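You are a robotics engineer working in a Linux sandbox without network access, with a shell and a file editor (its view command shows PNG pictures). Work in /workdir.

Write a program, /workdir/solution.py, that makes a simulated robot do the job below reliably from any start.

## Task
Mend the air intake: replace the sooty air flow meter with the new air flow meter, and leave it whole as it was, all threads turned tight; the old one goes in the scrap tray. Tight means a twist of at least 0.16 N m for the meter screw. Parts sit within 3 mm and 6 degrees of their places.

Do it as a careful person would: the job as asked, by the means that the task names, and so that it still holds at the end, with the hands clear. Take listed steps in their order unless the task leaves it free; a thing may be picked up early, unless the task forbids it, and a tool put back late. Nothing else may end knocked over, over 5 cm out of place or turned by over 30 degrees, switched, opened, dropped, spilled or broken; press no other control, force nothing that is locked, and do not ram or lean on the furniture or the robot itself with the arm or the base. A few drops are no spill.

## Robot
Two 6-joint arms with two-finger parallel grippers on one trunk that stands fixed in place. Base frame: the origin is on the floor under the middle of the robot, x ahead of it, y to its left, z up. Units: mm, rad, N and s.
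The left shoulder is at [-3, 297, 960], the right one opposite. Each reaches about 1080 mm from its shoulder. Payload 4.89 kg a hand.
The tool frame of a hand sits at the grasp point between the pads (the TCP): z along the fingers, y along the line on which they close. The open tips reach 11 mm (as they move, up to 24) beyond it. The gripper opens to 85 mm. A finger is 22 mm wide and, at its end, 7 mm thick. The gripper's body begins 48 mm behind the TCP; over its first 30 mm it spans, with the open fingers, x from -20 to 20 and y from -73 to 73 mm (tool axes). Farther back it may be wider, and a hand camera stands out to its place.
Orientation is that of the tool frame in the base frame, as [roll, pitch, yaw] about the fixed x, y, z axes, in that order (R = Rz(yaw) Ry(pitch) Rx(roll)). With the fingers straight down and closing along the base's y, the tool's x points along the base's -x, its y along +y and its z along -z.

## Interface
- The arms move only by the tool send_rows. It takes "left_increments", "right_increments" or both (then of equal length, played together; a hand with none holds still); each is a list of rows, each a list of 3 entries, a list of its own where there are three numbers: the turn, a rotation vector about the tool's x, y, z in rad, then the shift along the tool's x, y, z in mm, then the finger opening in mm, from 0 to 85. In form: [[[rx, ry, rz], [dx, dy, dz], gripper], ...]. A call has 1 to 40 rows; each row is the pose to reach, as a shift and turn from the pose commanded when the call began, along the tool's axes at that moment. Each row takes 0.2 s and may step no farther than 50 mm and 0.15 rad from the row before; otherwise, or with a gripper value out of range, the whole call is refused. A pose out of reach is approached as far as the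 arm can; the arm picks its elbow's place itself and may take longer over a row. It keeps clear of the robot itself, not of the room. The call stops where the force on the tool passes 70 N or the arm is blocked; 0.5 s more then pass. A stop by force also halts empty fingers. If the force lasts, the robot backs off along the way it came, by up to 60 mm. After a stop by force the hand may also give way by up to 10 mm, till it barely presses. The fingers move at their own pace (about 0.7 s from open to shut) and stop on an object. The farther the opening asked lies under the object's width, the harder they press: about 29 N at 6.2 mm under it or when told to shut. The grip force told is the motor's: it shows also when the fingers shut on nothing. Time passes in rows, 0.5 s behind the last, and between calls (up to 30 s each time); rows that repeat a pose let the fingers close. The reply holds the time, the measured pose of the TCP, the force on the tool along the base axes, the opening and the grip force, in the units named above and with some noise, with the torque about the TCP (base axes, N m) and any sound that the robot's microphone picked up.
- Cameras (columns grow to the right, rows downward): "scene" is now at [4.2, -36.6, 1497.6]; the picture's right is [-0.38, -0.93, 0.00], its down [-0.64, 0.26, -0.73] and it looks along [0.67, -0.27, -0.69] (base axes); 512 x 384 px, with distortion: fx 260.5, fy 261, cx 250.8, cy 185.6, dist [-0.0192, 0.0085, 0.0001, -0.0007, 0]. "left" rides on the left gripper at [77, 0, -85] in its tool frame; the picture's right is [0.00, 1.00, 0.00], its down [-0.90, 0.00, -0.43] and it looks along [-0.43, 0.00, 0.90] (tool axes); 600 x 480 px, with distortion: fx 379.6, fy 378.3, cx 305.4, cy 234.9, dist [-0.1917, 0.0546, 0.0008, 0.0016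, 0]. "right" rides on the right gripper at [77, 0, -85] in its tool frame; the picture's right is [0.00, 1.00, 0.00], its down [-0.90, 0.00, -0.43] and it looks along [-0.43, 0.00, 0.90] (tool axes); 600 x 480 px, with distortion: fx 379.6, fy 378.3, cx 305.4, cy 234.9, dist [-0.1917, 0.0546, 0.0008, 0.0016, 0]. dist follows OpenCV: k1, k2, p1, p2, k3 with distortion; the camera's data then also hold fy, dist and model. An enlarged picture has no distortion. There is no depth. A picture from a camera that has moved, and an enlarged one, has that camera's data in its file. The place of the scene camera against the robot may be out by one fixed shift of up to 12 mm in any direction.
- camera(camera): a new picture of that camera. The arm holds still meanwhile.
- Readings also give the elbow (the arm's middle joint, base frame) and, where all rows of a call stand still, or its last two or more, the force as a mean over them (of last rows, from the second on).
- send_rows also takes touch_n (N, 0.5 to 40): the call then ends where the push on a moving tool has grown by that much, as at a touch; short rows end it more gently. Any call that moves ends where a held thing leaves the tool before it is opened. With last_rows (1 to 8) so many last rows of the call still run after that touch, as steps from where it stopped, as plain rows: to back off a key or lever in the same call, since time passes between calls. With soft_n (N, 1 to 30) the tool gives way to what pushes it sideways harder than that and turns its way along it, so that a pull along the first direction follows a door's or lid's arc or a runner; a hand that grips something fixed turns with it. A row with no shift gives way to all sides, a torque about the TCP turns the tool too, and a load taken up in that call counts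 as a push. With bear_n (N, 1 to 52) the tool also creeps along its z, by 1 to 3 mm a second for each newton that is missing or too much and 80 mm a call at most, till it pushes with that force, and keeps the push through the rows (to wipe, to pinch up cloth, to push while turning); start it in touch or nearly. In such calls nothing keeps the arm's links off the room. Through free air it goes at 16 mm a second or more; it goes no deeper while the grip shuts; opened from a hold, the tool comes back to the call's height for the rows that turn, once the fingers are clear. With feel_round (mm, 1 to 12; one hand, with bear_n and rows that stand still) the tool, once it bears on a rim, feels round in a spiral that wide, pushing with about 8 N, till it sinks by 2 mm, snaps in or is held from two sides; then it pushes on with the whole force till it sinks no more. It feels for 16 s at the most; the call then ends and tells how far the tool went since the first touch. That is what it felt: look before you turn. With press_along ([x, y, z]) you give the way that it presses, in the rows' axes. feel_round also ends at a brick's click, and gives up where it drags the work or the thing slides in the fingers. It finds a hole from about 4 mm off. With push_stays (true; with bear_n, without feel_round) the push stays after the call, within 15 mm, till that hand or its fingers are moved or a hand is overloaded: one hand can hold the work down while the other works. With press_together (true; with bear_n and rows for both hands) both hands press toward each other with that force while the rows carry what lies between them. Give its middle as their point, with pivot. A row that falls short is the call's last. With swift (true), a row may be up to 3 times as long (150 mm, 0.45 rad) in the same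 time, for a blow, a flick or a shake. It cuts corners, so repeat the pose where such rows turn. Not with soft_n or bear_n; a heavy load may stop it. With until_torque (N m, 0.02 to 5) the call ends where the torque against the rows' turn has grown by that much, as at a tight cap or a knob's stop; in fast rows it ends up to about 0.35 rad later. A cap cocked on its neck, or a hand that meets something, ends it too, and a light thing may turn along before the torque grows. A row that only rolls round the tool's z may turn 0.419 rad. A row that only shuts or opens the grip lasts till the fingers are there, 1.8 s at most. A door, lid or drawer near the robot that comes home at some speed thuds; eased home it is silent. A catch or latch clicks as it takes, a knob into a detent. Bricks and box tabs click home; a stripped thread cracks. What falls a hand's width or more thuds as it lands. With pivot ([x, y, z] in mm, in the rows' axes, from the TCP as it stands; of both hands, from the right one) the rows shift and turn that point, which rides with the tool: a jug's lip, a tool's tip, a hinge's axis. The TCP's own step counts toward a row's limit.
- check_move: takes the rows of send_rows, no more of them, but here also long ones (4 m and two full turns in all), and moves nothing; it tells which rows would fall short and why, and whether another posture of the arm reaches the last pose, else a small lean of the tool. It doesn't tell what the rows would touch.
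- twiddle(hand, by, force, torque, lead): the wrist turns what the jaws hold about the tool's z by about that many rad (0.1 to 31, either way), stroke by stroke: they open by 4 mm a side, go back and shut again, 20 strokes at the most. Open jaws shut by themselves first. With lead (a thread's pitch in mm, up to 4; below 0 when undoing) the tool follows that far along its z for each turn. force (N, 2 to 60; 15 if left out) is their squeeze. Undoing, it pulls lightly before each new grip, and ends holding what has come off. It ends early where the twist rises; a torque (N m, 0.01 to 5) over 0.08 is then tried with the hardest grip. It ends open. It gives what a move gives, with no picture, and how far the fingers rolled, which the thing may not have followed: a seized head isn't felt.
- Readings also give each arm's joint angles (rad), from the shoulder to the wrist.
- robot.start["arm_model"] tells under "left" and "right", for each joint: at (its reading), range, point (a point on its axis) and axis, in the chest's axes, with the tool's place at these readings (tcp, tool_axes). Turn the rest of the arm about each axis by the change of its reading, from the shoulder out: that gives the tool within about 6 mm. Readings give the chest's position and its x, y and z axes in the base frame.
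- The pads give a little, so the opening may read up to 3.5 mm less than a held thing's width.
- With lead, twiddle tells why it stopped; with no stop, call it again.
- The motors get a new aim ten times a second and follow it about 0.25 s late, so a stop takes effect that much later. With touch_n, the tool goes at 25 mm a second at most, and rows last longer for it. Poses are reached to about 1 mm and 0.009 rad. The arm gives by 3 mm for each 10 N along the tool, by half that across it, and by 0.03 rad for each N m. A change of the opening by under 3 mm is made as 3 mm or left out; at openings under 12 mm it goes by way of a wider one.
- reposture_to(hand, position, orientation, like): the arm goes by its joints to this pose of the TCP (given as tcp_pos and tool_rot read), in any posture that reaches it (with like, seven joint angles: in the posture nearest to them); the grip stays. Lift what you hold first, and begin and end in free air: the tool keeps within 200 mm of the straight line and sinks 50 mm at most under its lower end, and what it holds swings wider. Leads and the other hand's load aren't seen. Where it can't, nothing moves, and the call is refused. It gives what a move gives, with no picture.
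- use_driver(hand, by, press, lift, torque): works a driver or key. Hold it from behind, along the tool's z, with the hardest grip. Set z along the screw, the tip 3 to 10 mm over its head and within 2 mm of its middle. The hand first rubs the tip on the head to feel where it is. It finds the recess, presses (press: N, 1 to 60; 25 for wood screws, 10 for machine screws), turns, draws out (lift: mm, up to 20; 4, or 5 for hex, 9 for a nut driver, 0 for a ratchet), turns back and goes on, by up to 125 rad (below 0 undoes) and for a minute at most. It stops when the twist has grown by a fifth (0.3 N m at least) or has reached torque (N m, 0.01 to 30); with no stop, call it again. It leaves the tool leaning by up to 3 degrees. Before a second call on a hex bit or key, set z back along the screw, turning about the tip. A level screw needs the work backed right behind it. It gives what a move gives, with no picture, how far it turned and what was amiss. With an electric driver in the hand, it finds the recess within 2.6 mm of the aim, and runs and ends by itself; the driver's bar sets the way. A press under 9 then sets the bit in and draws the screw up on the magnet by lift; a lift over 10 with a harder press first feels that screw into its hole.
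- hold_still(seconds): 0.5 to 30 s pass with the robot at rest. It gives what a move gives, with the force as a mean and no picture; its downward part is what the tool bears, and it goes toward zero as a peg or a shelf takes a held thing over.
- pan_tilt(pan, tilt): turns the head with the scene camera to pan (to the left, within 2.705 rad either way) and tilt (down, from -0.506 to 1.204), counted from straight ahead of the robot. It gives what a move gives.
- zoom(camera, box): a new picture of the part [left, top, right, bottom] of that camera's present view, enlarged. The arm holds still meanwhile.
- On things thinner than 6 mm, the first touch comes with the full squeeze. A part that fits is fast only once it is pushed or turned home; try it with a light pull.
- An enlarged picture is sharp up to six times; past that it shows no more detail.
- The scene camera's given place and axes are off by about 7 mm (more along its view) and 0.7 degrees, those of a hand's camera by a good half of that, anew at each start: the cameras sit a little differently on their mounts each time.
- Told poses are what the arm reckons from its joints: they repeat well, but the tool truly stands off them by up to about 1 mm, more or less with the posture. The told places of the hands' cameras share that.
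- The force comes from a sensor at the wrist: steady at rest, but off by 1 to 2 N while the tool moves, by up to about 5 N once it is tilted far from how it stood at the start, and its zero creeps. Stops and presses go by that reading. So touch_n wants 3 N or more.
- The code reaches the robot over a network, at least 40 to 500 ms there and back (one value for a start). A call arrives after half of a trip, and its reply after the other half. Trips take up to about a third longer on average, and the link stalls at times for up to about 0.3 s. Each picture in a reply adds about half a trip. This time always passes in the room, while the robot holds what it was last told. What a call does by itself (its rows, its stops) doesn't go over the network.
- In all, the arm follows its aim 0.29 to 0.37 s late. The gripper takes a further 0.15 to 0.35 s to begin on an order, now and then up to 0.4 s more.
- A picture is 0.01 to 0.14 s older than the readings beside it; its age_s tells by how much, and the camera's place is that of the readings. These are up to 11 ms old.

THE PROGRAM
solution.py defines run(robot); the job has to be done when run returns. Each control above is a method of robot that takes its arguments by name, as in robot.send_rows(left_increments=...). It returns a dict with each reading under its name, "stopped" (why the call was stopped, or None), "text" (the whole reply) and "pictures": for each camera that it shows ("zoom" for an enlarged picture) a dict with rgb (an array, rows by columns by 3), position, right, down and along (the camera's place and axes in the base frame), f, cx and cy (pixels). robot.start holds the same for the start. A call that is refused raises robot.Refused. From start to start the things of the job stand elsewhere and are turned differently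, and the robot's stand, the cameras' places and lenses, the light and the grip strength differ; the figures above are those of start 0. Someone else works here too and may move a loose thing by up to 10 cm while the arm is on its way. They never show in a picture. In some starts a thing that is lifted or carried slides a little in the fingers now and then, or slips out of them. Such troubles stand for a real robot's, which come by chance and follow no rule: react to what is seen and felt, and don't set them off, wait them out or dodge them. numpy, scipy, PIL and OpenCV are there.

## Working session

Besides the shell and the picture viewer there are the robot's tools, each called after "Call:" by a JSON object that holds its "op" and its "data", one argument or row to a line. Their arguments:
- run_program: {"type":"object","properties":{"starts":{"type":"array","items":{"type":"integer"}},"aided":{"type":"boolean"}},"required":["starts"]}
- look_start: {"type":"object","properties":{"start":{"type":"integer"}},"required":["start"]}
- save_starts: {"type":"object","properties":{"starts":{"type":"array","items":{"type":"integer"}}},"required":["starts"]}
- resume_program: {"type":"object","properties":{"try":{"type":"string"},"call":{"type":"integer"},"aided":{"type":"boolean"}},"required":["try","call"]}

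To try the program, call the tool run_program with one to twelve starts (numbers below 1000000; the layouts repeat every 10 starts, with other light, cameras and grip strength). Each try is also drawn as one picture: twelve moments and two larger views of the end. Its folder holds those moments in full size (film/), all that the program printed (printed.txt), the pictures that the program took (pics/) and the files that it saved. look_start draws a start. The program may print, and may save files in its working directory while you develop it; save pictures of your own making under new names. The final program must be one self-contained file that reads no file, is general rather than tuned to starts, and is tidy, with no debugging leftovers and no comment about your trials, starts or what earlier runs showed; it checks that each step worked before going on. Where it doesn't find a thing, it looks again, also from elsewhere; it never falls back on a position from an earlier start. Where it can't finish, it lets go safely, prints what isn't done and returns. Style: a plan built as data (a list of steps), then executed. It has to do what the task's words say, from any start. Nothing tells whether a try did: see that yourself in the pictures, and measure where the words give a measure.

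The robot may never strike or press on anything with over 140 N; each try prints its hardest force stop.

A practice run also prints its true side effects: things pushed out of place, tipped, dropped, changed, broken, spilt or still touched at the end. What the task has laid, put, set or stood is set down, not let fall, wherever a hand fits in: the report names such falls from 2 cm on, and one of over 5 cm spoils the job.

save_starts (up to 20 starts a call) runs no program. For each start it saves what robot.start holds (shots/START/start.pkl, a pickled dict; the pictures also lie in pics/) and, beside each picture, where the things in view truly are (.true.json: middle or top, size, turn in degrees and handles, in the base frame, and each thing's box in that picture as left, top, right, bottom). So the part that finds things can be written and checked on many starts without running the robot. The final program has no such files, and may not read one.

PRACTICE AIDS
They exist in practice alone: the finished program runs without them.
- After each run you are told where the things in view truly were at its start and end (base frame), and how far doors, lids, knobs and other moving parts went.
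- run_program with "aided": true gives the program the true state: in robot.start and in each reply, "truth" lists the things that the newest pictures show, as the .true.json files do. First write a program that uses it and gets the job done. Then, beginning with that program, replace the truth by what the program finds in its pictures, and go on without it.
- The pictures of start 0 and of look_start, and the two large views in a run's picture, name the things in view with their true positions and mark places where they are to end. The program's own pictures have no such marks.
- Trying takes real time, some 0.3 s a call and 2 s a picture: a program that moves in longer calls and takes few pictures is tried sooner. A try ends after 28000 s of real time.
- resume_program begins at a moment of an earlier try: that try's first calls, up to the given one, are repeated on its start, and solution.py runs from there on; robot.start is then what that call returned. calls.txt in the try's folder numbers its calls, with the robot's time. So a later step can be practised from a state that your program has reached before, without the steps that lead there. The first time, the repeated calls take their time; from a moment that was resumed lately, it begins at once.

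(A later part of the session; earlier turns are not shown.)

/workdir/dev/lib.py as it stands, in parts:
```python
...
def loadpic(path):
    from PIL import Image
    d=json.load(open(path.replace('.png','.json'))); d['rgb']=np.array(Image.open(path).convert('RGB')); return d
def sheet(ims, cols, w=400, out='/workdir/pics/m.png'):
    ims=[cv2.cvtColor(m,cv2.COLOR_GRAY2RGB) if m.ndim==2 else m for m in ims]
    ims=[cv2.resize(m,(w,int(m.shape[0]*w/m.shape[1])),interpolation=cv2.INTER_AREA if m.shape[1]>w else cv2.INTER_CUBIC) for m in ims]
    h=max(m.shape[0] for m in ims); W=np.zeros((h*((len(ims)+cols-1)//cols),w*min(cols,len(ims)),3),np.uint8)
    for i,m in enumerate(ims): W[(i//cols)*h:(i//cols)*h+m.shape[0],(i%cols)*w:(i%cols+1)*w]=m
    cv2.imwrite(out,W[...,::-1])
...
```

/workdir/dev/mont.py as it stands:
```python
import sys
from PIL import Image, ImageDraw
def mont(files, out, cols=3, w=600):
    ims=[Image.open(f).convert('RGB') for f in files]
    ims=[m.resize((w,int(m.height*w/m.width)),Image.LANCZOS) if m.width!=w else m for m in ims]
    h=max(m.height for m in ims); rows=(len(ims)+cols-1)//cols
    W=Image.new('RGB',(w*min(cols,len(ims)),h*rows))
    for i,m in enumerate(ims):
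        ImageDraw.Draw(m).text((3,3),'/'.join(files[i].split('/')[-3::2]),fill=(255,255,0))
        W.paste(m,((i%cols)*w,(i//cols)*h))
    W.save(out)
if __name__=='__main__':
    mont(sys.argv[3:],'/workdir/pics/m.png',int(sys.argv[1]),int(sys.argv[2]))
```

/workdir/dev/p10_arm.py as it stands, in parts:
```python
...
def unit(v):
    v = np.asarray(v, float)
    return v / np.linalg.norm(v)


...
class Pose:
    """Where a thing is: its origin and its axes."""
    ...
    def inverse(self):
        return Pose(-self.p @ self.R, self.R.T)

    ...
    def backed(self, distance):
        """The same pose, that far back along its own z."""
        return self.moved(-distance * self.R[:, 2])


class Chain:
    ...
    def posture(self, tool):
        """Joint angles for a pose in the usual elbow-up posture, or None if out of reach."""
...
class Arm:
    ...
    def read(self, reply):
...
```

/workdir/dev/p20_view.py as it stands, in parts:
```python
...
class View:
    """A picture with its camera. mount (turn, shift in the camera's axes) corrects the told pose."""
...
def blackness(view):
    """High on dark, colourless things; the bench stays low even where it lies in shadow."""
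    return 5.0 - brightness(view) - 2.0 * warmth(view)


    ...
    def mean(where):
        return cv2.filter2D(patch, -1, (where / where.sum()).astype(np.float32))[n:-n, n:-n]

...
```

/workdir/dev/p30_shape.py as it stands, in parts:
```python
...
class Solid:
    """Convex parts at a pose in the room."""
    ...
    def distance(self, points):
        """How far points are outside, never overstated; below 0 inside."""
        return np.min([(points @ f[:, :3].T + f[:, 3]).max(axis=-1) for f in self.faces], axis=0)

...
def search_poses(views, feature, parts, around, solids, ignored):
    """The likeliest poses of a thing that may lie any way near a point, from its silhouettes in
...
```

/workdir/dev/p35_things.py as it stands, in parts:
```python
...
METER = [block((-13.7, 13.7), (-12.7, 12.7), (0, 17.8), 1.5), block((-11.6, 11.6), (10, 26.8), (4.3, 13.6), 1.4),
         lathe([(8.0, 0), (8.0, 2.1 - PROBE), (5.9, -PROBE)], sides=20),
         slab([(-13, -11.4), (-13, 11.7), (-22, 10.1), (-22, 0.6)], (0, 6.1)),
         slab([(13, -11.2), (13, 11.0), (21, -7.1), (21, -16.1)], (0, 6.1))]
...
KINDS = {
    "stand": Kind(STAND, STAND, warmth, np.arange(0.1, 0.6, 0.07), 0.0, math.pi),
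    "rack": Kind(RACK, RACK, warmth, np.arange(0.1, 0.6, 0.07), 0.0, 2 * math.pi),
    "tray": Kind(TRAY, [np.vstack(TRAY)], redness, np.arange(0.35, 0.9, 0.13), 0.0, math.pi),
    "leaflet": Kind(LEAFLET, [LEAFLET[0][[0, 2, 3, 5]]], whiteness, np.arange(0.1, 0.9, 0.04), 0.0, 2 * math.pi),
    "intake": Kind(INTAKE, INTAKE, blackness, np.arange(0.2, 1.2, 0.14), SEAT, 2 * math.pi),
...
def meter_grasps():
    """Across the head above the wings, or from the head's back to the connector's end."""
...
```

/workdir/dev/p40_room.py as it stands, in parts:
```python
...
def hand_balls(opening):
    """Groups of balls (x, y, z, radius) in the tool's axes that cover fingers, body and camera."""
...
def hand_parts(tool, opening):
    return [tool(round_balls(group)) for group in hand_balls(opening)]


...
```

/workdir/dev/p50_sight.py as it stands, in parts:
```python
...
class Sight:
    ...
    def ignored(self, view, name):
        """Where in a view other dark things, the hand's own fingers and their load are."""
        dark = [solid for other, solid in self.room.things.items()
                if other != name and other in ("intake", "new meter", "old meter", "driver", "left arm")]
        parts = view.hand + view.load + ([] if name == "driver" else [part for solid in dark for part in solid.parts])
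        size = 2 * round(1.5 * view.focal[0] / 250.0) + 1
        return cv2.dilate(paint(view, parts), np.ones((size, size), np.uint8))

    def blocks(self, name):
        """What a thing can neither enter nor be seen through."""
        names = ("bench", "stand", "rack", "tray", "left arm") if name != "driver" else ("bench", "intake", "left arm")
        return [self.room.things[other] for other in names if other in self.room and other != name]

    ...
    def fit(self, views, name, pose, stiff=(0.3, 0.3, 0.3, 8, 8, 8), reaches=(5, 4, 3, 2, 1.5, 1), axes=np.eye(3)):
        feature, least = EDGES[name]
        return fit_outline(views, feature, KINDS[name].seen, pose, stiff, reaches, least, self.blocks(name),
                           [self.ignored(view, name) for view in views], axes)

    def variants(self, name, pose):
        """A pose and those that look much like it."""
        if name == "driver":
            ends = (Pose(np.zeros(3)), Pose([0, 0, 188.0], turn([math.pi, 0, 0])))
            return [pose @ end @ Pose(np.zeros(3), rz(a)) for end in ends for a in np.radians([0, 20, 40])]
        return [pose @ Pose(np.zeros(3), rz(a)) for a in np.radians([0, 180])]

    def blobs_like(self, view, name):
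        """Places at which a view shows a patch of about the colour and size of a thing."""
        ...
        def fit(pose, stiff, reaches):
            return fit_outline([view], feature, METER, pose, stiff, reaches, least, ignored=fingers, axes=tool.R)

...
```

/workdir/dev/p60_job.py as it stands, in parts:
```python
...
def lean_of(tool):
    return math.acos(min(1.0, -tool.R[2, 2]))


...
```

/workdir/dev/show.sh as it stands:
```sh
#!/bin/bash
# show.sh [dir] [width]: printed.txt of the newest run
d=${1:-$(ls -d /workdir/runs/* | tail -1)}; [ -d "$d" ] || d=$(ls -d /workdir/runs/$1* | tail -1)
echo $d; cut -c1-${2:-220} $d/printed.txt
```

```bash
cd /workdir; dev/show.sh 029_start40 230 | head -70; ls runs/029_start40 runs/029_start40/pics | head -120
```

```text
/workdir/runs/029_start40
[   0    0.0] ==== 0 look over the bench
[   4    4.2] survey [] -> None {'left arm': P([0. 0. 0.] y0.0 t0.0), 'bench': P([ 609.19 -116.52  738.88] y0.0 t0.0), 'stand': P([ 609.19 -116.52  738.88] y146.2 t0.0), 'intake': P([ 785.93 -262.45  833.88] y-42.1 t0.0), 'leaflet
[   4    4.2] ==== 1 calibrate the hand's camera
[  18   32.5] calibrate [] -> None mount [-0.16 -0.38  0.17] [2.27 3.68 2.59] {'left arm': P([0. 0. 0.] y0.0 t0.0), 'bench': P([ 615.23 -118.04  740.85] y0.0 t0.0), 'stand': P([ 615.23 -118.04  740.85] y146.0 t0.0), 'intake': P([ 
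[  18   32.5] ==== 2 find the old meter in the intake
[  22   42.7]   see_screws [P([ 799.86 -261.34  835.85] y-42.1 t0.0), 20.00] -> [[[ 799.21 -247.19  846.07], [ 822.42 -293.29  846.09]], [V, V]]  
[  22   42.7] find_seat [] -> [[ 799.21 -247.19  846.07], [ 822.42 -293.29  846.09]]  
[  22   42.7] ==== 3 stand the new meter in the meter stand
[  93  185.2]   find_loose RAISED the new meter is not to be found
[  93  185.2]        shares [0.02, 0.03, 0.02, 0.02, 0.02, 0.0, 0.03, 0.02, 0.02, 0.01, 0.01, 0.02, 0.06, 0.05, 0.04, 0.05, 0.08, 0.09, 0.04, 0.03, 0.03, 0.06, 0.0, 0.0, 0.05, 0.03, 0.03, 0.04, 0.04, 0.03, 0.08, 0.06, 0.08, 0.07, 
[  93  185.2] find_near RAISED the new meter is not to be found
[  93  185.2]      shares [0.02, 0.03, 0.02, 0.02, 0.02, 0.0, 0.03, 0.02, 0.02, 0.01, 0.01, 0.02, 0.06, 0.05, 0.04, 0.05, 0.08, 0.09, 0.04, 0.03, 0.03, 0.06, 0.0, 0.0, 0.05, 0.03, 0.03, 0.04, 0.04, 0.03, 0.08, 0.06, 0.08, 0.07, 0.
stand the new meter in the meter stand: the new meter is not to be found
[  94  190.7] recover [] -> None  
[ 173  352.0]   find_loose RAISED the new meter is not to be found
[ 173  352.0]        shares [0.03, 0.02, 0.02, 0.02, 0.02, 0.03, 0.02, 0.02, 0.03, 0.03, 0.01, 0.01, 0.07, 0.07, 0.05, 0.04, 0.07, 0.05, 0.02, 0.02, 0.01, 0.02, 0.03, 0.03, 0.11, 0.09, 0.09, 0.08, 0.08, 0.03, 0.1, 0.08, 0.08, 0.06
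[ 173  352.0] find_near RAISED the new meter is not to be found
[ 173  352.0]      shares [0.03, 0.02, 0.02, 0.02, 0.02, 0.03, 0.02, 0.02, 0.03, 0.03, 0.01, 0.01, 0.07, 0.07, 0.05, 0.04, 0.07, 0.05, 0.02, 0.02, 0.01, 0.02, 0.03, 0.03, 0.11, 0.09, 0.09, 0.08, 0.08, 0.03, 0.1, 0.08, 0.08, 0.06, 
stand the new meter in the meter stand: the new meter is not to be found
[ 174  357.6] recover [] -> None  
[ 234  479.2]   find_loose RAISED the new meter is not to be found
[ 234  479.2]        shares [0.03, 0.03, 0.02, 0.0, 0.02, 0.02, 0.01, 0.02, 0.03, 0.01, 0.02, 0.02, 0.06, 0.03, 0.08, 0.08, 0.04, 0.04, 0.05, 0.05, 0.1, 0.11, 0.0, 0.02, 0.07, 0.05, 0.12, 0.1, 0.12, 0.05, 0.06, 0.04, 0.04, 0.04, 0
[ 234  479.2] find_near RAISED the new meter is not to be found
[ 234  479.2]      shares [0.03, 0.03, 0.02, 0.0, 0.02, 0.02, 0.01, 0.02, 0.03, 0.01, 0.02, 0.02, 0.06, 0.03, 0.08, 0.08, 0.04, 0.04, 0.05, 0.05, 0.1, 0.11, 0.0, 0.02, 0.07, 0.05, 0.12, 0.1, 0.12, 0.05, 0.06, 0.04, 0.04, 0.04, 0.0
stand the new meter in the meter stand: the new meter is not to be found
[ 235  482.4] recover [] -> None  
[ 301  618.9]   find_loose RAISED the new meter is not to be found
[ 301  618.9]        shares [0.01, 0.02, 0.02, 0.01, 0.03, 0.03, 0.03, 0.03, 0.02, 0.02, 0.02, 0.02, 0.05, 0.07, 0.02, 0.04, 0.06, 0.07, 0.03, 0.04, 0.1, 0.12, 0.03, 0.04, 0.11, 0.09, 0.09, 0.06, 0.04, 0.03, 0.07, 0.06, 0.12, 0.05
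[ 301  618.9] find_near RAISED the new meter is not to be found
[ 301  618.9]      shares [0.01, 0.02, 0.02, 0.01, 0.03, 0.03, 0.03, 0.03, 0.02, 0.02, 0.02, 0.02, 0.05, 0.07, 0.02, 0.04, 0.06, 0.07, 0.03, 0.04, 0.1, 0.12, 0.03, 0.04, 0.11, 0.09, 0.09, 0.06, 0.04, 0.03, 0.07, 0.06, 0.12, 0.05, 
stand the new meter in the meter stand: the new meter is not to be found
[ 302  625.0] recover [] -> None  
[ 374  772.0]   find_loose RAISED the new meter is not to be found
[ 374  772.0]        shares [0.01, 0.01, 0.01, 0.01, 0.02, 0.02, 0.05, 0.04, 0.03, 0.03, 0.02, 0.02, 0.07, 0.04, 0.07, 0.08, 0.07, 0.11, 0.04, 0.03, 0.05, 0.04, 0.01, 0.04, 0.06, 0.02, 0.12, 0.09, 0.08, 0.08, 0.06, 0.05, 0.07, 0.0
[ 374  772.0] find_near RAISED the new meter is not to be found
[ 374  772.0]      shares [0.01, 0.01, 0.01, 0.01, 0.02, 0.02, 0.05, 0.04, 0.03, 0.03, 0.02, 0.02, 0.07, 0.04, 0.07, 0.08, 0.07, 0.11, 0.04, 0.03, 0.05, 0.04, 0.01, 0.04, 0.06, 0.02, 0.12, 0.09, 0.08, 0.08, 0.06, 0.05, 0.07, 0.07,
stand the new meter in the meter stand: the new meter is not to be found
[ 375  777.8] recover [] -> None  
[ 448  938.3]   find_loose RAISED the new meter is not to be found
[ 448  938.3]        shares [0.0, 0.04, 0.03, 0.03, 0.01, 0.02, 0.01, 0.01, 0.05, 0.05, 0.02, 0.02, 0.07, 0.03, 0.05, 0.06, 0.08, 0.04, 0.09, 0.1, 0.03, 0.02, 0.03, 0.08, 0.13, 0.02, 0.11, 0.03, 0.04, 0.03, 0.08, 0.08, 0.12, 0.05,
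[ 448  938.3] find_near RAISED the new meter is not to be found
[ 448  938.3]      shares [0.0, 0.04, 0.03, 0.03, 0.01, 0.02, 0.01, 0.01, 0.05, 0.05, 0.02, 0.02, 0.07, 0.03, 0.05, 0.06, 0.08, 0.04, 0.09, 0.1, 0.03, 0.02, 0.03, 0.08, 0.13, 0.02, 0.11, 0.03, 0.04, 0.03, 0.08, 0.08, 0.12, 0.05, 0
stand the new meter in the meter stand: the new meter is not to be found
[ 448  938.3] FAILED stand the new meter in the meter stand
[ 448  938.3] end
runs/029_start40:
calls.txt
film
film.png
pics
printed.txt
solution.py
state0.pkl
state1.pkl
state2.pkl
state3.pkl

runs/029_start40/pics:
000_left.json
000_left.png
000_right.json
000_right.png
000_scene.json
000_scene.png
003_scene.json
003_scene.png
004_zoom.json
004_zoom.png
007_right.json
007_right.png
009_zoom.json
009_zoom.png
012_zoom.json
012_zoom.png
014_zoom.json
014_zoom.png
017_zoom.json
017_zoom.png
019_zoom.json
019_zoom.png
022_zoom.json
022_zoom.png
024_zoom.json
024_zoom.png
027_zoom.json
027_zoom.png
029_right.json
029_right.png
032_right.json
032_right.png
034_zoom.json
034_zoom.png
037_zoom.json
037_zoom.png
039_zoom.json
039_zoom.png
042_zoom.json
042_zoom.png
044_zoom.json
044_zoom.png
047_zoom.json
047_zoom.png
050_scene.json
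050_scene.png
051_zoom.json
051_zoom.png
053_zoom.json
053_zoom.png
056_zoom.json
056_zoom.png
058_zoom.json
058_zoom.png
061_zoom.json
061_zoom.png
063_zoom.json
063_zoom.png
066_zoom.json
066_zoom.png
068_scene.json
068_scene.png
069_zoom.json
069_zoom.png
071_zoom.json
071_zoom.png
074_zoom.json
074_zoom.png
076_zoom.json
076_zoom.png
079_scene.json
079_scene.png
080_zoom.json
080_zoom.png
084_zoom.json
084_zoom.png
086_zoom.json
086_zoom.png
089_zoom.json
089_zoom.png
092_zoom.json
092_zoom.png
094_zoom.json
094_zoom.png
096_zoom.json
096_zoom.png
099_scene.json
099_scene.png
100_zoom.json
100_zoom.png
102_zoom.json
102_zoom.png
104_zoom.json
104_zoom.png
107_zoom.json
107_zoom.png
109_zoom.json
109_zoom.png
111_zoom.json
111_zoom.png
114_zoom.json
114_zoom.png
117_right.json
117_right.png
120_zoom.json
120_zoom.png
122_zoom.json
```

```bash
cd /workdir; python3 dev/mont.py 3 480 runs/029_start40/pics/{004_zoom,007_right,009_zoom,012_zoom,029_right,032_right}.png
```

```text
(no output)
```

View /workdir/pics/m.png

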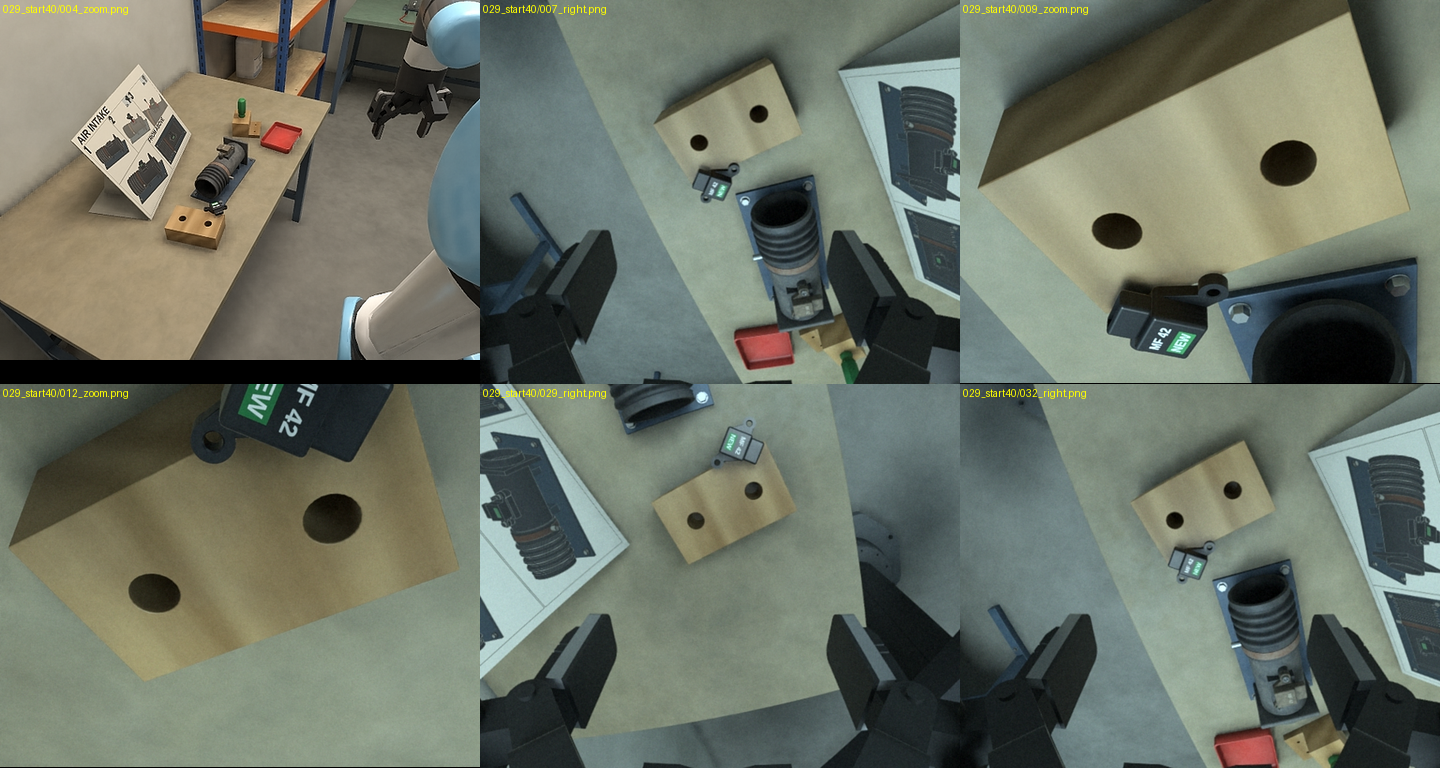

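```bash
cd /workdir/dev; cat >> lib.py <<'EOF'
class NoRobot:
    class Refused(Exception): pass
def thaw(path):
    refs = {}
    def dec(e):
        if e[0] == 'SPY': return NoRobot()
        if e[0] == 'NT': return globals()[e[1]](*[dec(x) for x in e[2]])
        if e[0] == 'REF': return refs[e[1]]
        if e[0] == 'OBJ':
            o = refs[e[2]] = object.__new__(globals()[e[1]])
            for k, v in e[3].items(): o.__dict__[k] = dec(v)
            return o
        if e[0] == 'D': return {k: dec(v) for k, v in e[1].items()}
        if e[0] == 'L': return [dec(v) for v in e[1]]
        if e[0] == 'T': return tuple(dec(v) for v in e[1])
        return e[1]
    return dec(pickle.load(open('/workdir/runs/'+path,'rb'))[2])
Pose.__repr__ = lambda s: f"P({s.p} y{math.degrees(s.yaw):.1f} t{math.degrees(s.tilt):.1f})"
def handview(job, path, width=85.0):
    d=loadpic('/workdir/runs/'+path); eye=job.sight.eye
    v=View(d, eye.mount); v.load=[]
    if 'right' in path or 'wide' in d:
        tool=Pose(v.told_p, v.told_R) @ eye.in_tool.inverse(); v.hand=hand_parts(tool,width)[:2]
    else: v.hand=[]
    return v
EOF
cat > t16.py <<'EOF'
exec(open('/workdir/dev/lib.py').read())
job=thaw('029_start40/state3.pkl'); s=job.sight
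print({k:v.pose for k,v in job.room.things.items()})
ims=[]
for n in ('029_right','032_right'):
    v=handview(job,f'029_start40/pics/{n}.png')
    print(n, s.blobs_like(v,'new meter'))
    im=blackness(v); ig=s.ignored(v,'new meter')
    print(np.median(im))
    g=np.clip((im-np.median(im))*100,0,255).astype(np.uint8); g=cv2.cvtColor(g,cv2.COLOR_GRAY2RGB); g[ig>0,0]=255
    ims+=[v.rgb,g]
sheet(ims,2,600)
EOF
python3 t16.py; grep -n "zoom\|camera" /workdir/runs/029_start40/calls.txt | sed -n 10,30p | cut -c1-150
```

```text
{'left arm': P([0. 0. 0.] y0.0 t0.0), 'bench': P([ 615.226 -118.043  740.851] y0.0 t0.0), 'stand': P([ 615.226 -118.043  740.851] y146.0 t0.0), 'intake': P([ 813.299 -268.48   835.851] y-45.2 t0.0), 'leaflet': P([ 884.581 -110.75   740.851] y-28.2 t0.0), 'tray': P([ 929.743 -512.337  740.851] y132.1 t0.0), 'driver': P([1036.708 -398.093  745.851] y-17.2 t0.0), 'rack': P([1029.345 -395.599  740.851] y-25.4 t0.0), 'old meter': P([ 813.299 -268.48   835.851] y-45.2 t0.0)}
029_right []
0.23049736
032_right [array([ 432.648, -428.67 ,  765.851]), array([ 432.465, -427.24 ,  765.851]), array([ 432.977, -426.59 ,  765.851]), array([ 432.765, -426.174,  765.851])]
0.38043332
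20:20 37.0 s zoom
22:22 43.0 s zoom
24:24 45.7 s camera
26:26 51.6 s camera
28:28 54.9 s zoom
30:30 58.7 s zoom
32:32 62.5 s zoom
34:34 67.2 s zoom
36:36 71.0 s zoom
38:38 74.7 s zoom
40:40 81.4 s camera
41:41 81.8 s zoom
43:43 85.2 s zoom
45:45 88.9 s zoom
47:47 92.6 s zoom
49:49 99.0 s zoom
51:51 102.8 s zoom
53:53 106.5 s zoom
55:55 111.2 s camera
56:56 111.6 s zoom
58:58 114.8 s zoom
```

View /workdir/pics/m.png

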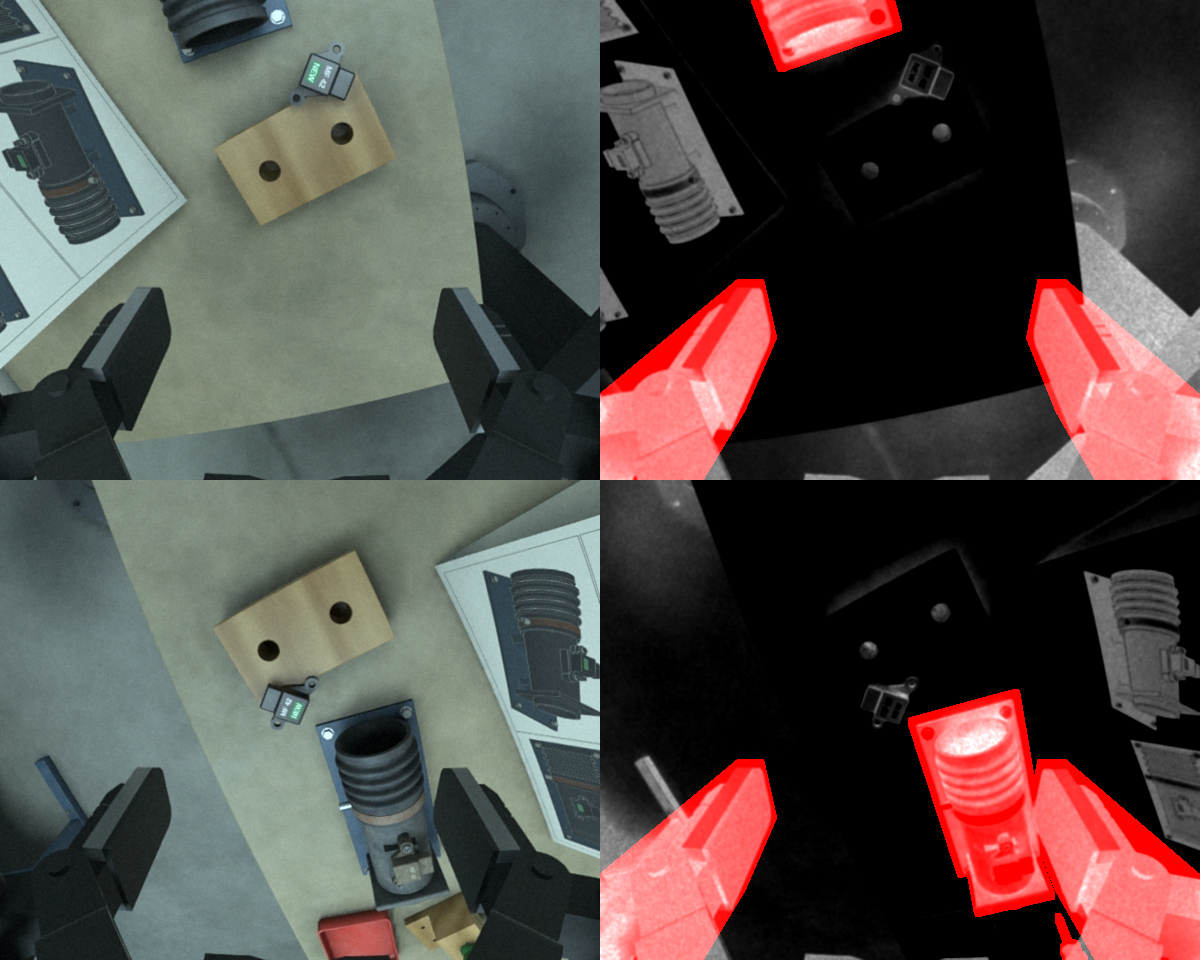

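```bash
cd /workdir; dev/show.sh 029_start42 260 | head -32; dev/show.sh 029_start43 260 | head -16; python3 dev/mont.py 3 480 runs/029_start42/pics/004_zoom.png $(ls runs/029_start42/pics/*_right.png | sed -n 3,4p) runs/029_start43/pics/004_zoom.png $(ls runs/029_start43/pics/*_right.png | sed -n 3,4p)
```

```text
/workdir/runs/029_start42
[   0    0.0] ==== 0 look over the bench
[   4    4.0] survey [] -> None {'left arm': P([0. 0. 0.] y0.0 t0.0), 'bench': P([764.76  19.26 743.1 ] y0.0 t0.0), 'stand': P([764.76  19.26 743.1 ] y141.7 t0.0), 'intake': P([ 866.81 -205.38  838.1 ] y-42.1 t0.0), 'leaflet': P([1077.63  -51.05  743.1 ] y-36.
[   4    4.0] ==== 1 calibrate the hand's camera
[  18   32.0] calibrate [] -> None mount [ 0.02 -0.27 -0.09] [1.56 2.8  1.16] {'left arm': P([0. 0. 0.] y0.0 t0.0), 'bench': P([772.24  24.54 739.61] y0.0 t0.0), 'stand': P([772.24  24.54 739.61] y141.9 t0.0), 'intake': P([ 881.16 -197.9   834.61] y-42.1 t0.0)
[  18   32.0] ==== 2 find the old meter in the intake
[  22   42.4]   see_screws [P([ 881.16 -197.9   834.61] y-42.1 t0.0), 20.00] -> [[None, [ 893.06 -222.17  843.91]], [V, V]]  
[  29   57.9]   see_screws [P([ 881.23 -198.01  834.61] y-42.1 t0.0), 20.00] -> [[None, [ 892.97 -222.44  844.52]], [V, V]]  
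[  39   71.6]   see_screws [P([ 877.84 -194.22  834.61] y-42.1 t0.0), 20.00] -> [[[ 869.4  -176.56  844.79], [ 893.05 -222.4   844.85]], [V, V]]  
[  39   71.6] find_seat [] -> [[ 869.4  -176.56  844.79], [ 893.05 -222.4   844.85]]  cpu 2.5
[  39   71.6] ==== 3 stand the new meter in the meter stand
[  47   82.8]   find_loose [new meter] -> P([903.61  48.95 764.26] y-134.5 t65.6)  cpu 3.4
[  47   82.8]        shares [0.73, 0.45, 0.73, 0.29, 0.38, 0.41]
[  47   82.8] find_near [new meter] -> P([903.61  48.95 764.26] y-134.5 t65.6)  cpu 3.4
[  47   82.8]      shares [0.73, 0.45, 0.73, 0.29, 0.38, 0.41]
[  47   82.8] choose_grasp RAISED the hand cannot get at the new meter
stand the new meter in the meter stand: the hand cannot get at the new meter
[  48   88.5] recover [] -> None  
[  52   94.2] find_near [new meter] -> P([903.65  48.81 764.42] y-133.5 t66.6)  
[  52   94.2]      shares [0.83]
[  52   94.2] choose_grasp RAISED the hand cannot get at the new meter
stand the new meter in the meter stand: the hand cannot get at the new meter
[  53   96.9] recover [] -> None  
[  57  101.2] find_near [new meter] -> P([903.31  48.93 764.98] y-133.7 t66.5)  
[  57  101.2]      shares [0.83]
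[  57  101.2] choose_grasp RAISED the hand cannot get at the new meter
stand the new meter in the meter stand: the hand cannot get at the new meter
[  58  103.9] recover [] -> None  
[  62  108.2] find_near [new meter] -> P([903.64  48.81 764.63] y-133.7 t66.6)  
[  62  108.2]      shares [0.79]
[  62  108.2] choose_grasp RAISED the hand cannot get at the new meter
stand the new meter in the meter stand: the hand cannot get at the new meter
/workdir/runs/029_start43
[   0    0.0] ==== 0 look over the bench
[   4    4.3] survey [] -> None {'left arm': P([0. 0. 0.] y0.0 t0.0), 'bench': P([667.77 -53.99 737.32] y0.0 t0.0), 'stand': P([667.77 -53.99 737.32] y144.7 t0.0), 'intake': P([ 848.13 -234.8   832.32] y-42.1 t0.0), 'leaflet': P([989.91 -62.82 737.32] y-42.1 t
[   4    4.3] ==== 1 calibrate the hand's camera
[  18   36.0] calibrate [] -> None mount [0.06 0.18 0.13] [5.15 0.14 1.53] {'left arm': P([0. 0. 0.] y0.0 t0.0), 'bench': P([652.51 -57.62 739.12] y0.0 t0.0), 'stand': P([652.51 -57.62 739.12] y146.0 t0.0), 'intake': P([ 840.77 -236.19  834.12] y-45.0 t0.0), '
[  18   36.0] ==== 2 find the old meter in the intake
[  22   47.3]   see_screws [P([ 840.77 -236.19  834.12] y-45.0 t0.0), 20.00] -> [[[ 833.65 -212.36  843.58], [ 857.31 -258.4   843.5 ]], [V, V]]  
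[  22   47.3] find_seat [] -> [[ 833.65 -212.36  843.58], [ 857.31 -258.4   843.5 ]]  
[  22   47.3] ==== 3 stand the new meter in the meter stand
[  30   61.4]   find_loose [new meter] -> P([ 633.65 -171.1   753.16] y-123.0 t81.4)  cpu 3.5
[  30   61.4]        shares [0.77, 0.44, 0.77, 0.4, 0.47, 0.65]
[  30   61.4] find_near [new meter] -> P([ 633.65 -171.1   753.16] y-123.0 t81.4)  cpu 3.5
[  30   61.4]      shares [0.77, 0.44, 0.77, 0.4, 0.47, 0.65]
[  30   61.4] choose_grasp RAISED the hand cannot get at the new meter
stand the new meter in the meter stand: the hand cannot get at the new meter
[  31   67.8] recover [] -> None  
```

View /workdir/pics/m.png

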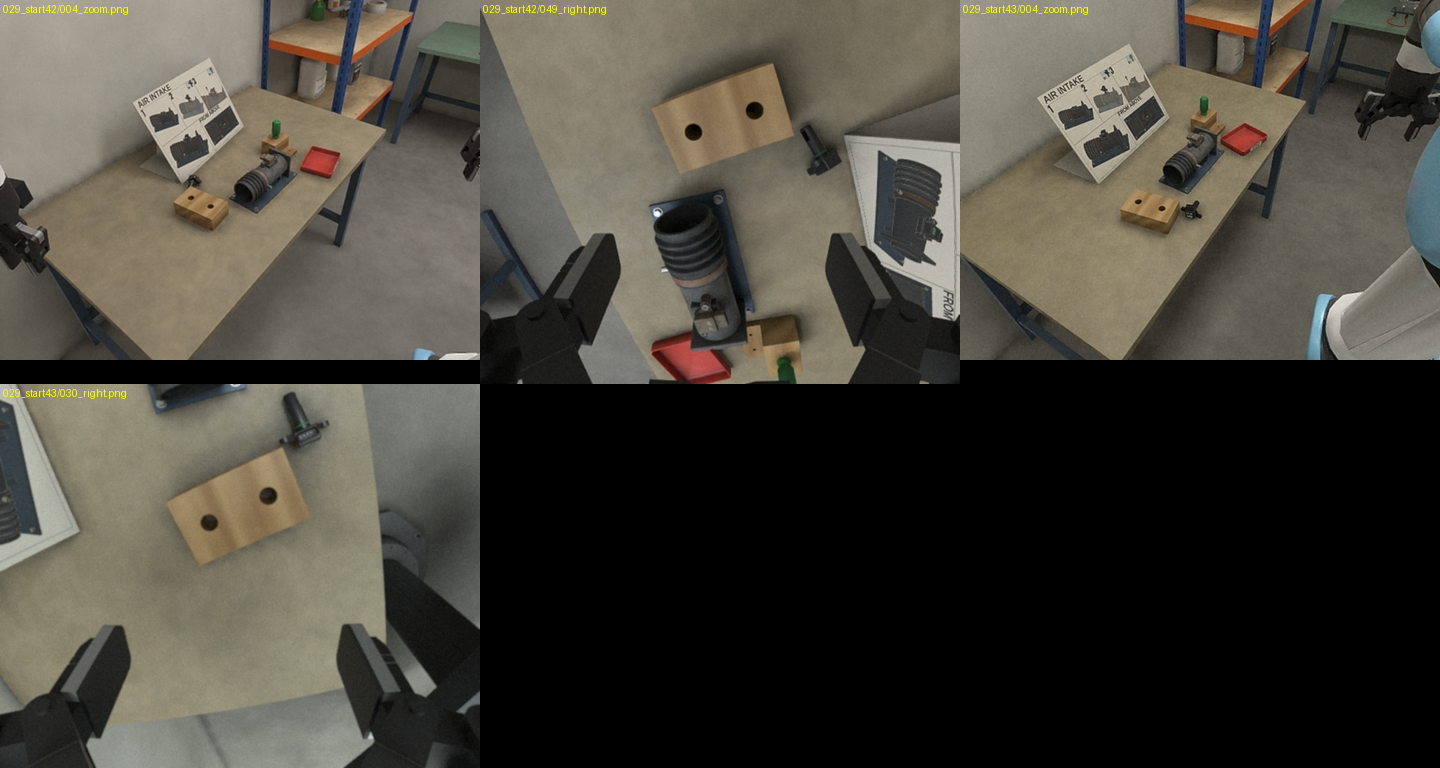

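```bash
cd /workdir/dev; cat > t17.py <<'EOF'
exec(open('/workdir/dev/lib.py').read())
import re
def find_pose(job, run, names, place):
    views=[handview(job,f'{run}/pics/{n}') for n in names]
    s=job.sight; kind=KINDS['new meter']; name='new meter'
    guesses = search_poses(views, kind.feature, kind.seen, place, s.blocks(name), [s.ignored(view, name) for view in views])
    guesses = [pose for guess in guesses for pose in s.variants(name, guess)]
    return max([s.fit(views,name,p) for p in guesses], key=lambda f:f[1])
import os
for run,place in (('029_start42',np.array([903,49,760.])),('029_start43',np.array([633,-171,755.]))):
    job=thaw(run+'/state3.pkl'); room=job.room
    zs=sorted(f for f in os.listdir(f'/workdir/runs/{run}/pics') if f.endswith('zoom.png'))
    rs=sorted(f for f in os.listdir(f'/workdir/runs/{run}/pics') if f.endswith('right.png'))
    first=rs[2]; names=[z for z in zs if z>first][:3]
    pose,share=find_pose(job,run,names,place); print(run,names,pose,share, pose.R)
    pickle.dump(pose.__dict__,open(f'/workdir/dev/pose_{run}.pkl','wb'))
    for g in meter_grasps():
        tool=pose@g.tool
        if lean_of(tool)>1.1: continue
        def gaps(t,o):
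            balls=np.vstack(hand_balls(o)); b=np.c_[t(balls[:,:3]),balls[:,3]]
            return {k:round(float((s.distance(b[:,:3])-b[:,3]).min()),1) for k,s in room.things.items() if (s.distance(b[:,:3])-b[:,3]).min()<6}
        print(g.width, g.tool.R[:,2], g.tool.R[:,1], f'lean {math.degrees(lean_of(tool)):.0f}', gaps(tool,g.width+2), gaps(tool,g.width+14), gaps(tool.backed(55),g.width+14), job.right.chain.posture(tool) is not None)
EOF
python3 t17.py
```

```text
029_start42 ['052_zoom.png', '054_zoom.png', '057_zoom.png'] P([903.61   48.951 764.261] y-134.5 t65.6) 0.7257383966244726 [[-0.561  0.009  0.828]
 [-0.571 -0.728 -0.379]
 [ 0.599 -0.686  0.414]]
28.0 [ 0.  1. -0.] [-1.  0.  0.] lean 47 {'leaflet': -5.7} {'leaflet': -11.8} {'leaflet': 5.8} False
28.0 [ 0.     0.966 -0.259] [-1.  0.  0.] lean 40 {'leaflet': -20.7} {'leaflet': -20.7} {'leaflet': -18.8} False
28.0 [ 0.     0.866 -0.5  ] [-1.  0.  0.] lean 37 {'leaflet': -32.4} {'leaflet': -32.4} {'leaflet': -38.7} False
28.0 [ 0.     0.707 -0.707] [-1.  0.  0.] lean 39 {'leaflet': -23.3} {'leaflet': -23.3} {'leaflet': -27.7} False
28.0 [ 0.     0.5   -0.866] [-1.  0.  0.] lean 45 {'leaflet': -12.7} {'leaflet': -12.7} {'leaflet': -14.9} False
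28.0 [ 0.     0.259 -0.966] [-1.  0.  0.] lean 55 {'leaflet': -1.5} {'bench': 5.7, 'leaflet': -3.6} {'leaflet': -3.4} False
40.0 [-0.259  0.    -0.966] [ 0. -1.  0.] lean 56 {'bench': -3.4} {'bench': -6.4} {} False
40.0 [-0.5    0.    -0.866] [ 0. -1.  0.] lean 49 {'bench': -1.8, 'old meter': -7.6} {'bench': -4.7, 'old meter': -7.6} {'old meter': 3.8} False
40.0 [-0.707  0.    -0.707] [ 0. -1.  0.] lean 44 {'bench': 0.0} {'bench': -2.7} {} False
40.0 [-0.866  0.    -0.5  ] [ 0. -1.  0.] lean 44 {'bench': 0.7} {'bench': -2.0} {} True
40.0 [-0.966  0.    -0.259] [ 0. -1.  0.] lean 47 {'bench': -1.5, 'stand': 5.4} {'bench': -4.2, 'stand': 5.4} {} True
28.0 [ 0.  1. -0.] [1. 0. 0.] lean 47 {'leaflet': -5.7} {'leaflet': -11.8} {'leaflet': -3.8} False
28.0 [ 0.     0.966 -0.259] [1. 0. 0.] lean 40 {'leaflet': -20.7} {'leaflet': -20.7} {'leaflet': -18.8} False
28.0 [ 0.     0.866 -0.5  ] [1. 0. 0.] lean 37 {'leaflet': -32.4} {'leaflet': -32.4} {'leaflet': -38.7} False
28.0 [ 0.     0.707 -0.707] [1. 0. 0.] lean 39 {'leaflet': -23.3} {'leaflet': -23.3} {'leaflet': -27.7} False
28.0 [ 0.     0.5   -0.866] [1. 0. 0.] lean 45 {'leaflet': -12.7} {'leaflet': -12.7} {'leaflet': -14.9} False
28.0 [ 0.     0.259 -0.966] [1. 0. 0.] lean 55 {'leaflet': -1.5} {'bench': 5.7, 'leaflet': -3.6} {'leaflet': -3.4} False
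40.0 [-0.259  0.    -0.966] [0. 1. 0.] lean 56 {'bench': -3.4, 'leaflet': -22.3} {'bench': -6.4, 'leaflet': -22.3} {'leaflet': -5.8} False
40.0 [-0.5    0.    -0.866] [0. 1. 0.] lean 49 {'bench': -1.8, 'old meter': -7.6} {'bench': -4.7, 'old meter': -7.6} {'old meter': 3.8} False
40.0 [-0.707  0.    -0.707] [0. 1. 0.] lean 44 {'bench': 0.0} {'bench': -2.7} {} False
40.0 [-0.866  0.    -0.5  ] [0. 1. 0.] lean 44 {'bench': 0.7} {'bench': -2.0} {} True
40.0 [-0.966  0.    -0.259] [0. 1. 0.] lean 47 {'bench': -1.5} {'bench': -4.2} {} True
029_start43 ['033_zoom.png', '035_zoom.png', '038_zoom.png'] P([ 633.65  -171.095  753.158] y-123.0 t81.4) 0.7756653992395437 [[-0.54   0.19  -0.82 ]
 [-0.833  0.016  0.553]
 [ 0.119  0.982  0.15 ]]
28.0 [ 0.    -0.5   -0.866] [-1.  0.  0.] lean 52 {'bench': -2.7, 'stand': -13.5} {'bench': -2.7, 'stand': -16.8} {'stand': 2.7} True
28.0 [ 0.    -0.707 -0.707] [-1.  0.  0.] lean 37 {'bench': 3.2, 'stand': -9.4} {'bench': 3.5, 'stand': -15.4} {'stand': 3.0} True
28.0 [ 0.    -0.866 -0.5  ] [-1.  0.  0.] lean 22 {'bench': 5.1, 'stand': -10.1} {'bench': 5.5, 'stand': -13.5} {} True
28.0 [ 0.    -0.966 -0.259] [-1.  0.  0.] lean 9 {'stand': -10.6} {'stand': -11.1} {} True
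28.0 [ 0. -1. -0.] [-1.  0.  0.] lean 11 {'stand': -10.7} {'stand': -11.5} {} True
28.0 [ 0.    -0.5   -0.866] [1. 0. 0.] lean 52 {'bench': 2.0, 'stand': -13.5} {'bench': 2.1, 'stand': -16.8} {'stand': 2.7} True
28.0 [ 0.    -0.707 -0.707] [1. 0. 0.] lean 37 {'bench': 3.2, 'stand': -9.4} {'bench': 3.5, 'stand': -15.4} {'stand': 3.0} True
28.0 [ 0.    -0.866 -0.5  ] [1. 0. 0.] lean 22 {'bench': 5.1, 'stand': -10.1} {'bench': 5.5, 'stand': -13.5} {} True
28.0 [ 0.    -0.966 -0.259] [1. 0. 0.] lean 9 {'stand': -10.6} {'stand': -11.1} {} True
28.0 [ 0. -1. -0.] [1. 0. 0.] lean 11 {'stand': -10.7} {'stand': -11.5} {} True
```

```bash
cd /workdir; ls runs | tr '\n' ' '; python3 - <<'EOF'
import json
for s in range(10):
    import glob
    f=glob.glob(f'/workdir/shots/{s}/pics/*scene.true.json')
    if not f: continue
    d=json.load(open(f[0]))
    d=d if isinstance(d,list) else d.get('things',d)
    print(s,[ {k:v for k,v in t.items() if k not in('box','name')} for t in d if 'new' in t['name']])
EOF
ls runs/014_start24/pics | tr '\n' ' '
```

```text
002_start1 003_start0 004_start1 004_start2 004_start3 004_start4 004_start5 004_start6 004_start7 004_start8 004_start9 005_start5 006_start5 007_start5 008_start5 009_start5 010_start5 011_start5 012_start5 013_start16 013_start2 013_start4 013_start5 014_start20 014_start21 014_start22 014_start23 014_start24 014_start25 014_start26 014_start27 014_start28 014_start29 015_start35 016_start35 017_start35 018_start35 019_start5 020_start5 021_start5 022_start5 023_start5 024_start5 025_start5 026_start5 027_start5 028_start5 029_start40 029_start41 029_start42 029_start43 0 [{'centre': [630.0, -182.0, 777.0], 'size': [62.0, 45.0, 62.0], 'yaw': 97.0, 'tilt': 3, 'foot_top_z': [744.0, 810.0]}]
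1 [{'centre': [713.0, -68.0, 776.0], 'size': [62.0, 45.0, 62.0], 'yaw': -2.0, 'tilt': 4, 'foot_top_z': [743.0, 810.0]}]
2 [{'centre': [893.0, 51.0, 755.0], 'size': [62.0, 45.0, 62.0], 'yaw': -134.0, 'tilt': 66, 'foot_top_z': [709.0, 802.0]}]
3 [{'centre': [646.0, -178.0, 757.0], 'size': [62.0, 45.0, 62.0], 'yaw': -123.0, 'tilt': 81, 'foot_top_z': [727.0, 787.0]}]
4 [{'centre': [706.0, -135.0, 757.0], 'size': [62.0, 45.0, 62.0], 'yaw': 83.0, 'tilt': 81, 'foot_top_z': [727.0, 787.0]}]
5 [{'centre': [517.0, -116.0, 757.0], 'size': [62.0, 45.0, 62.0], 'yaw': -26.0, 'tilt': 81, 'foot_top_z': [727.0, 787.0]}]
6 [{'centre': [571.0, -18.0, 757.0], 'size': [62.0, 45.0, 62.0], 'yaw': -1.0, 'tilt': 81, 'foot_top_z': [727.0, 787.0]}]
7 [{'centre': [667.0, -105.0, 757.0], 'size': [62.0, 45.0, 62.0], 'yaw': -103.0, 'tilt': 81, 'foot_top_z': [727.0, 787.0]}]
8 [{'centre': [627.0, 10.0, 776.0], 'size': [62.0, 45.0, 62.0], 'yaw': 152.0, 'tilt': 5, 'foot_top_z': [742.0, 811.0]}]
9 [{'centre': [609.0, -209.0, 757.0], 'size': [62.0, 45.0, 62.0], 'yaw': -41.0, 'tilt': 81, 'foot_top_z': [727.0, 787.0]}]
000_left.json 000_left.png 000_right.json 000_right.png 000_scene.json 000_scene.png 003_scene.json 003_scene.png 004_zoom.json 004_zoom.png 006_right.json 006_right.png 007_zoom.json 007_zoom.png 010_zoom.json 010_zoom.png 013_zoom.json 013_zoom.png 015_zoom.json 015_zoom.png 018_zoom.json 018_zoom.png 020_zoom.json 020_zoom.png 023_zoom.json 023_zoom.png 025_zoom.json 025_zoom.png 028_zoom.json 028_zoom.png 030_zoom.json 030_zoom.png 033_zoom.json 033_zoom.png 035_right.json 035_right.png 036_zoom.json 036_zoom.png 039_zoom.json 039_zoom.png 042_zoom.json 042_zoom.png 044_zoom.json 044_zoom.png 047_zoom.json 047_zoom.png 049_zoom.json 049_zoom.png 052_zoom.json 052_zoom.png 
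```

```bash
cd /workdir; python3 dev/mont.py 4 400 $(for s in 20 21 22 23 24 25 26 27 28 29; do ls runs/014_start$s/pics/*_right.png | sed -n 2p; done)
```

```text
(no output)
```

View /workdir/pics/m.png

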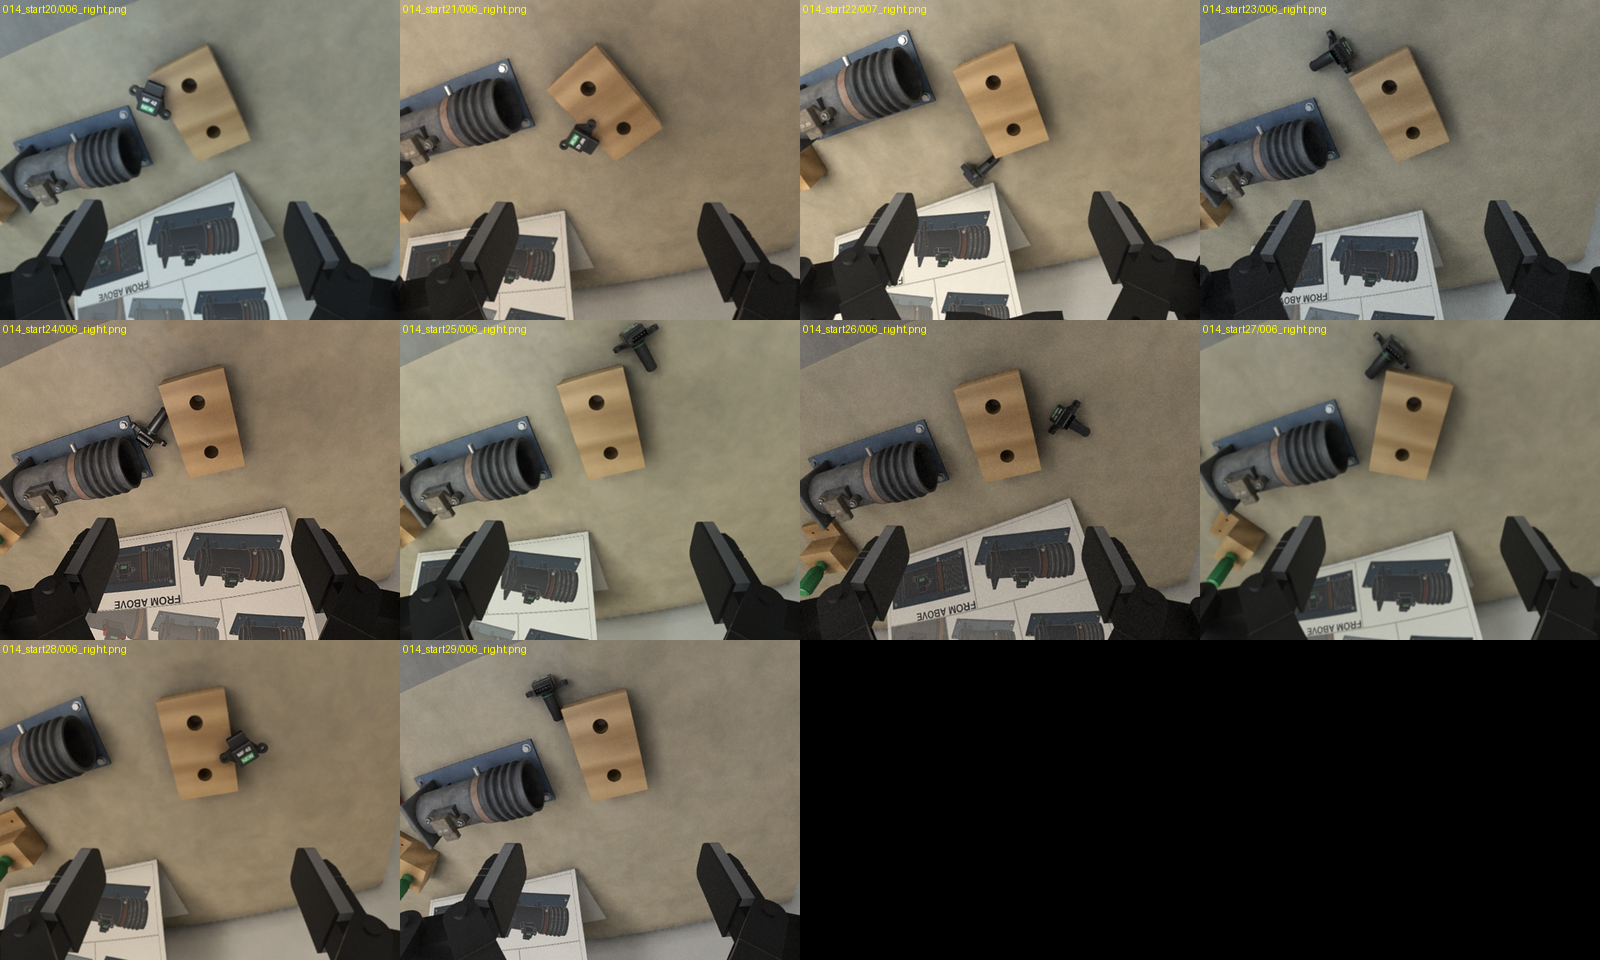

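```bash
cd /workdir/dev; cat > t18.py <<'EOF'
exec(open('/workdir/dev/lib.py').read())
pts=np.vstack(METER); sol=Solid(METER,Pose(np.zeros(3)))
g=np.random.default_rng(0).uniform(pts.min(0),pts.max(0),(200000,3)); com=g[sol.distance(g)<0].mean(0); print('com',com)
# basins: steepest descent of the COM height over the down direction
rng=np.random.default_rng(1); res=[]
for k in range(600):
    up=unit(rng.normal(size=3)); h=lambda u:-((pts-com)@u).min()
    step=0.1
    while step>0.001:
        c=[unit(up+step*rng.normal(size=3)) for _ in range(24)]; b=min(c,key=h)
        if h(b)<h(up): up=b
        else: step*=0.6
    for r in res:
        if r[0]@up>0.995: r[1]+=1; break
    else: res.append([up,1,h(up)])
for r in sorted(res,key=lambda r:-r[1]): print(r[0], r[1], round(r[2],1), 'tilt',round(math.degrees(math.acos(r[0][2]))))
EOF
python3 t18.py
```

```text
com [-0.117  1.916 -1.68 ]
[0.136 0.98  0.144] 232 15.5 tilt 82
[-0. -0. -1.] 123 19.5 tilt 180
[-0.817 -0.49   0.304] 104 19.0 tilt 72
[-0.    -0.93   0.367] 74 20.4 tilt 68
[ 0.554 -0.739  0.384] 59 21.4 tilt 67
[-0.743 -0.286 -0.605] 4 24.1 tilt 127
[ 0.33  -0.855  0.399] 2 21.7 tilt 66
[-0.686  0.529  0.5  ] 1 28.1 tilt 60
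[-0.448 -0.801  0.396] 1 21.7 tilt 67
```

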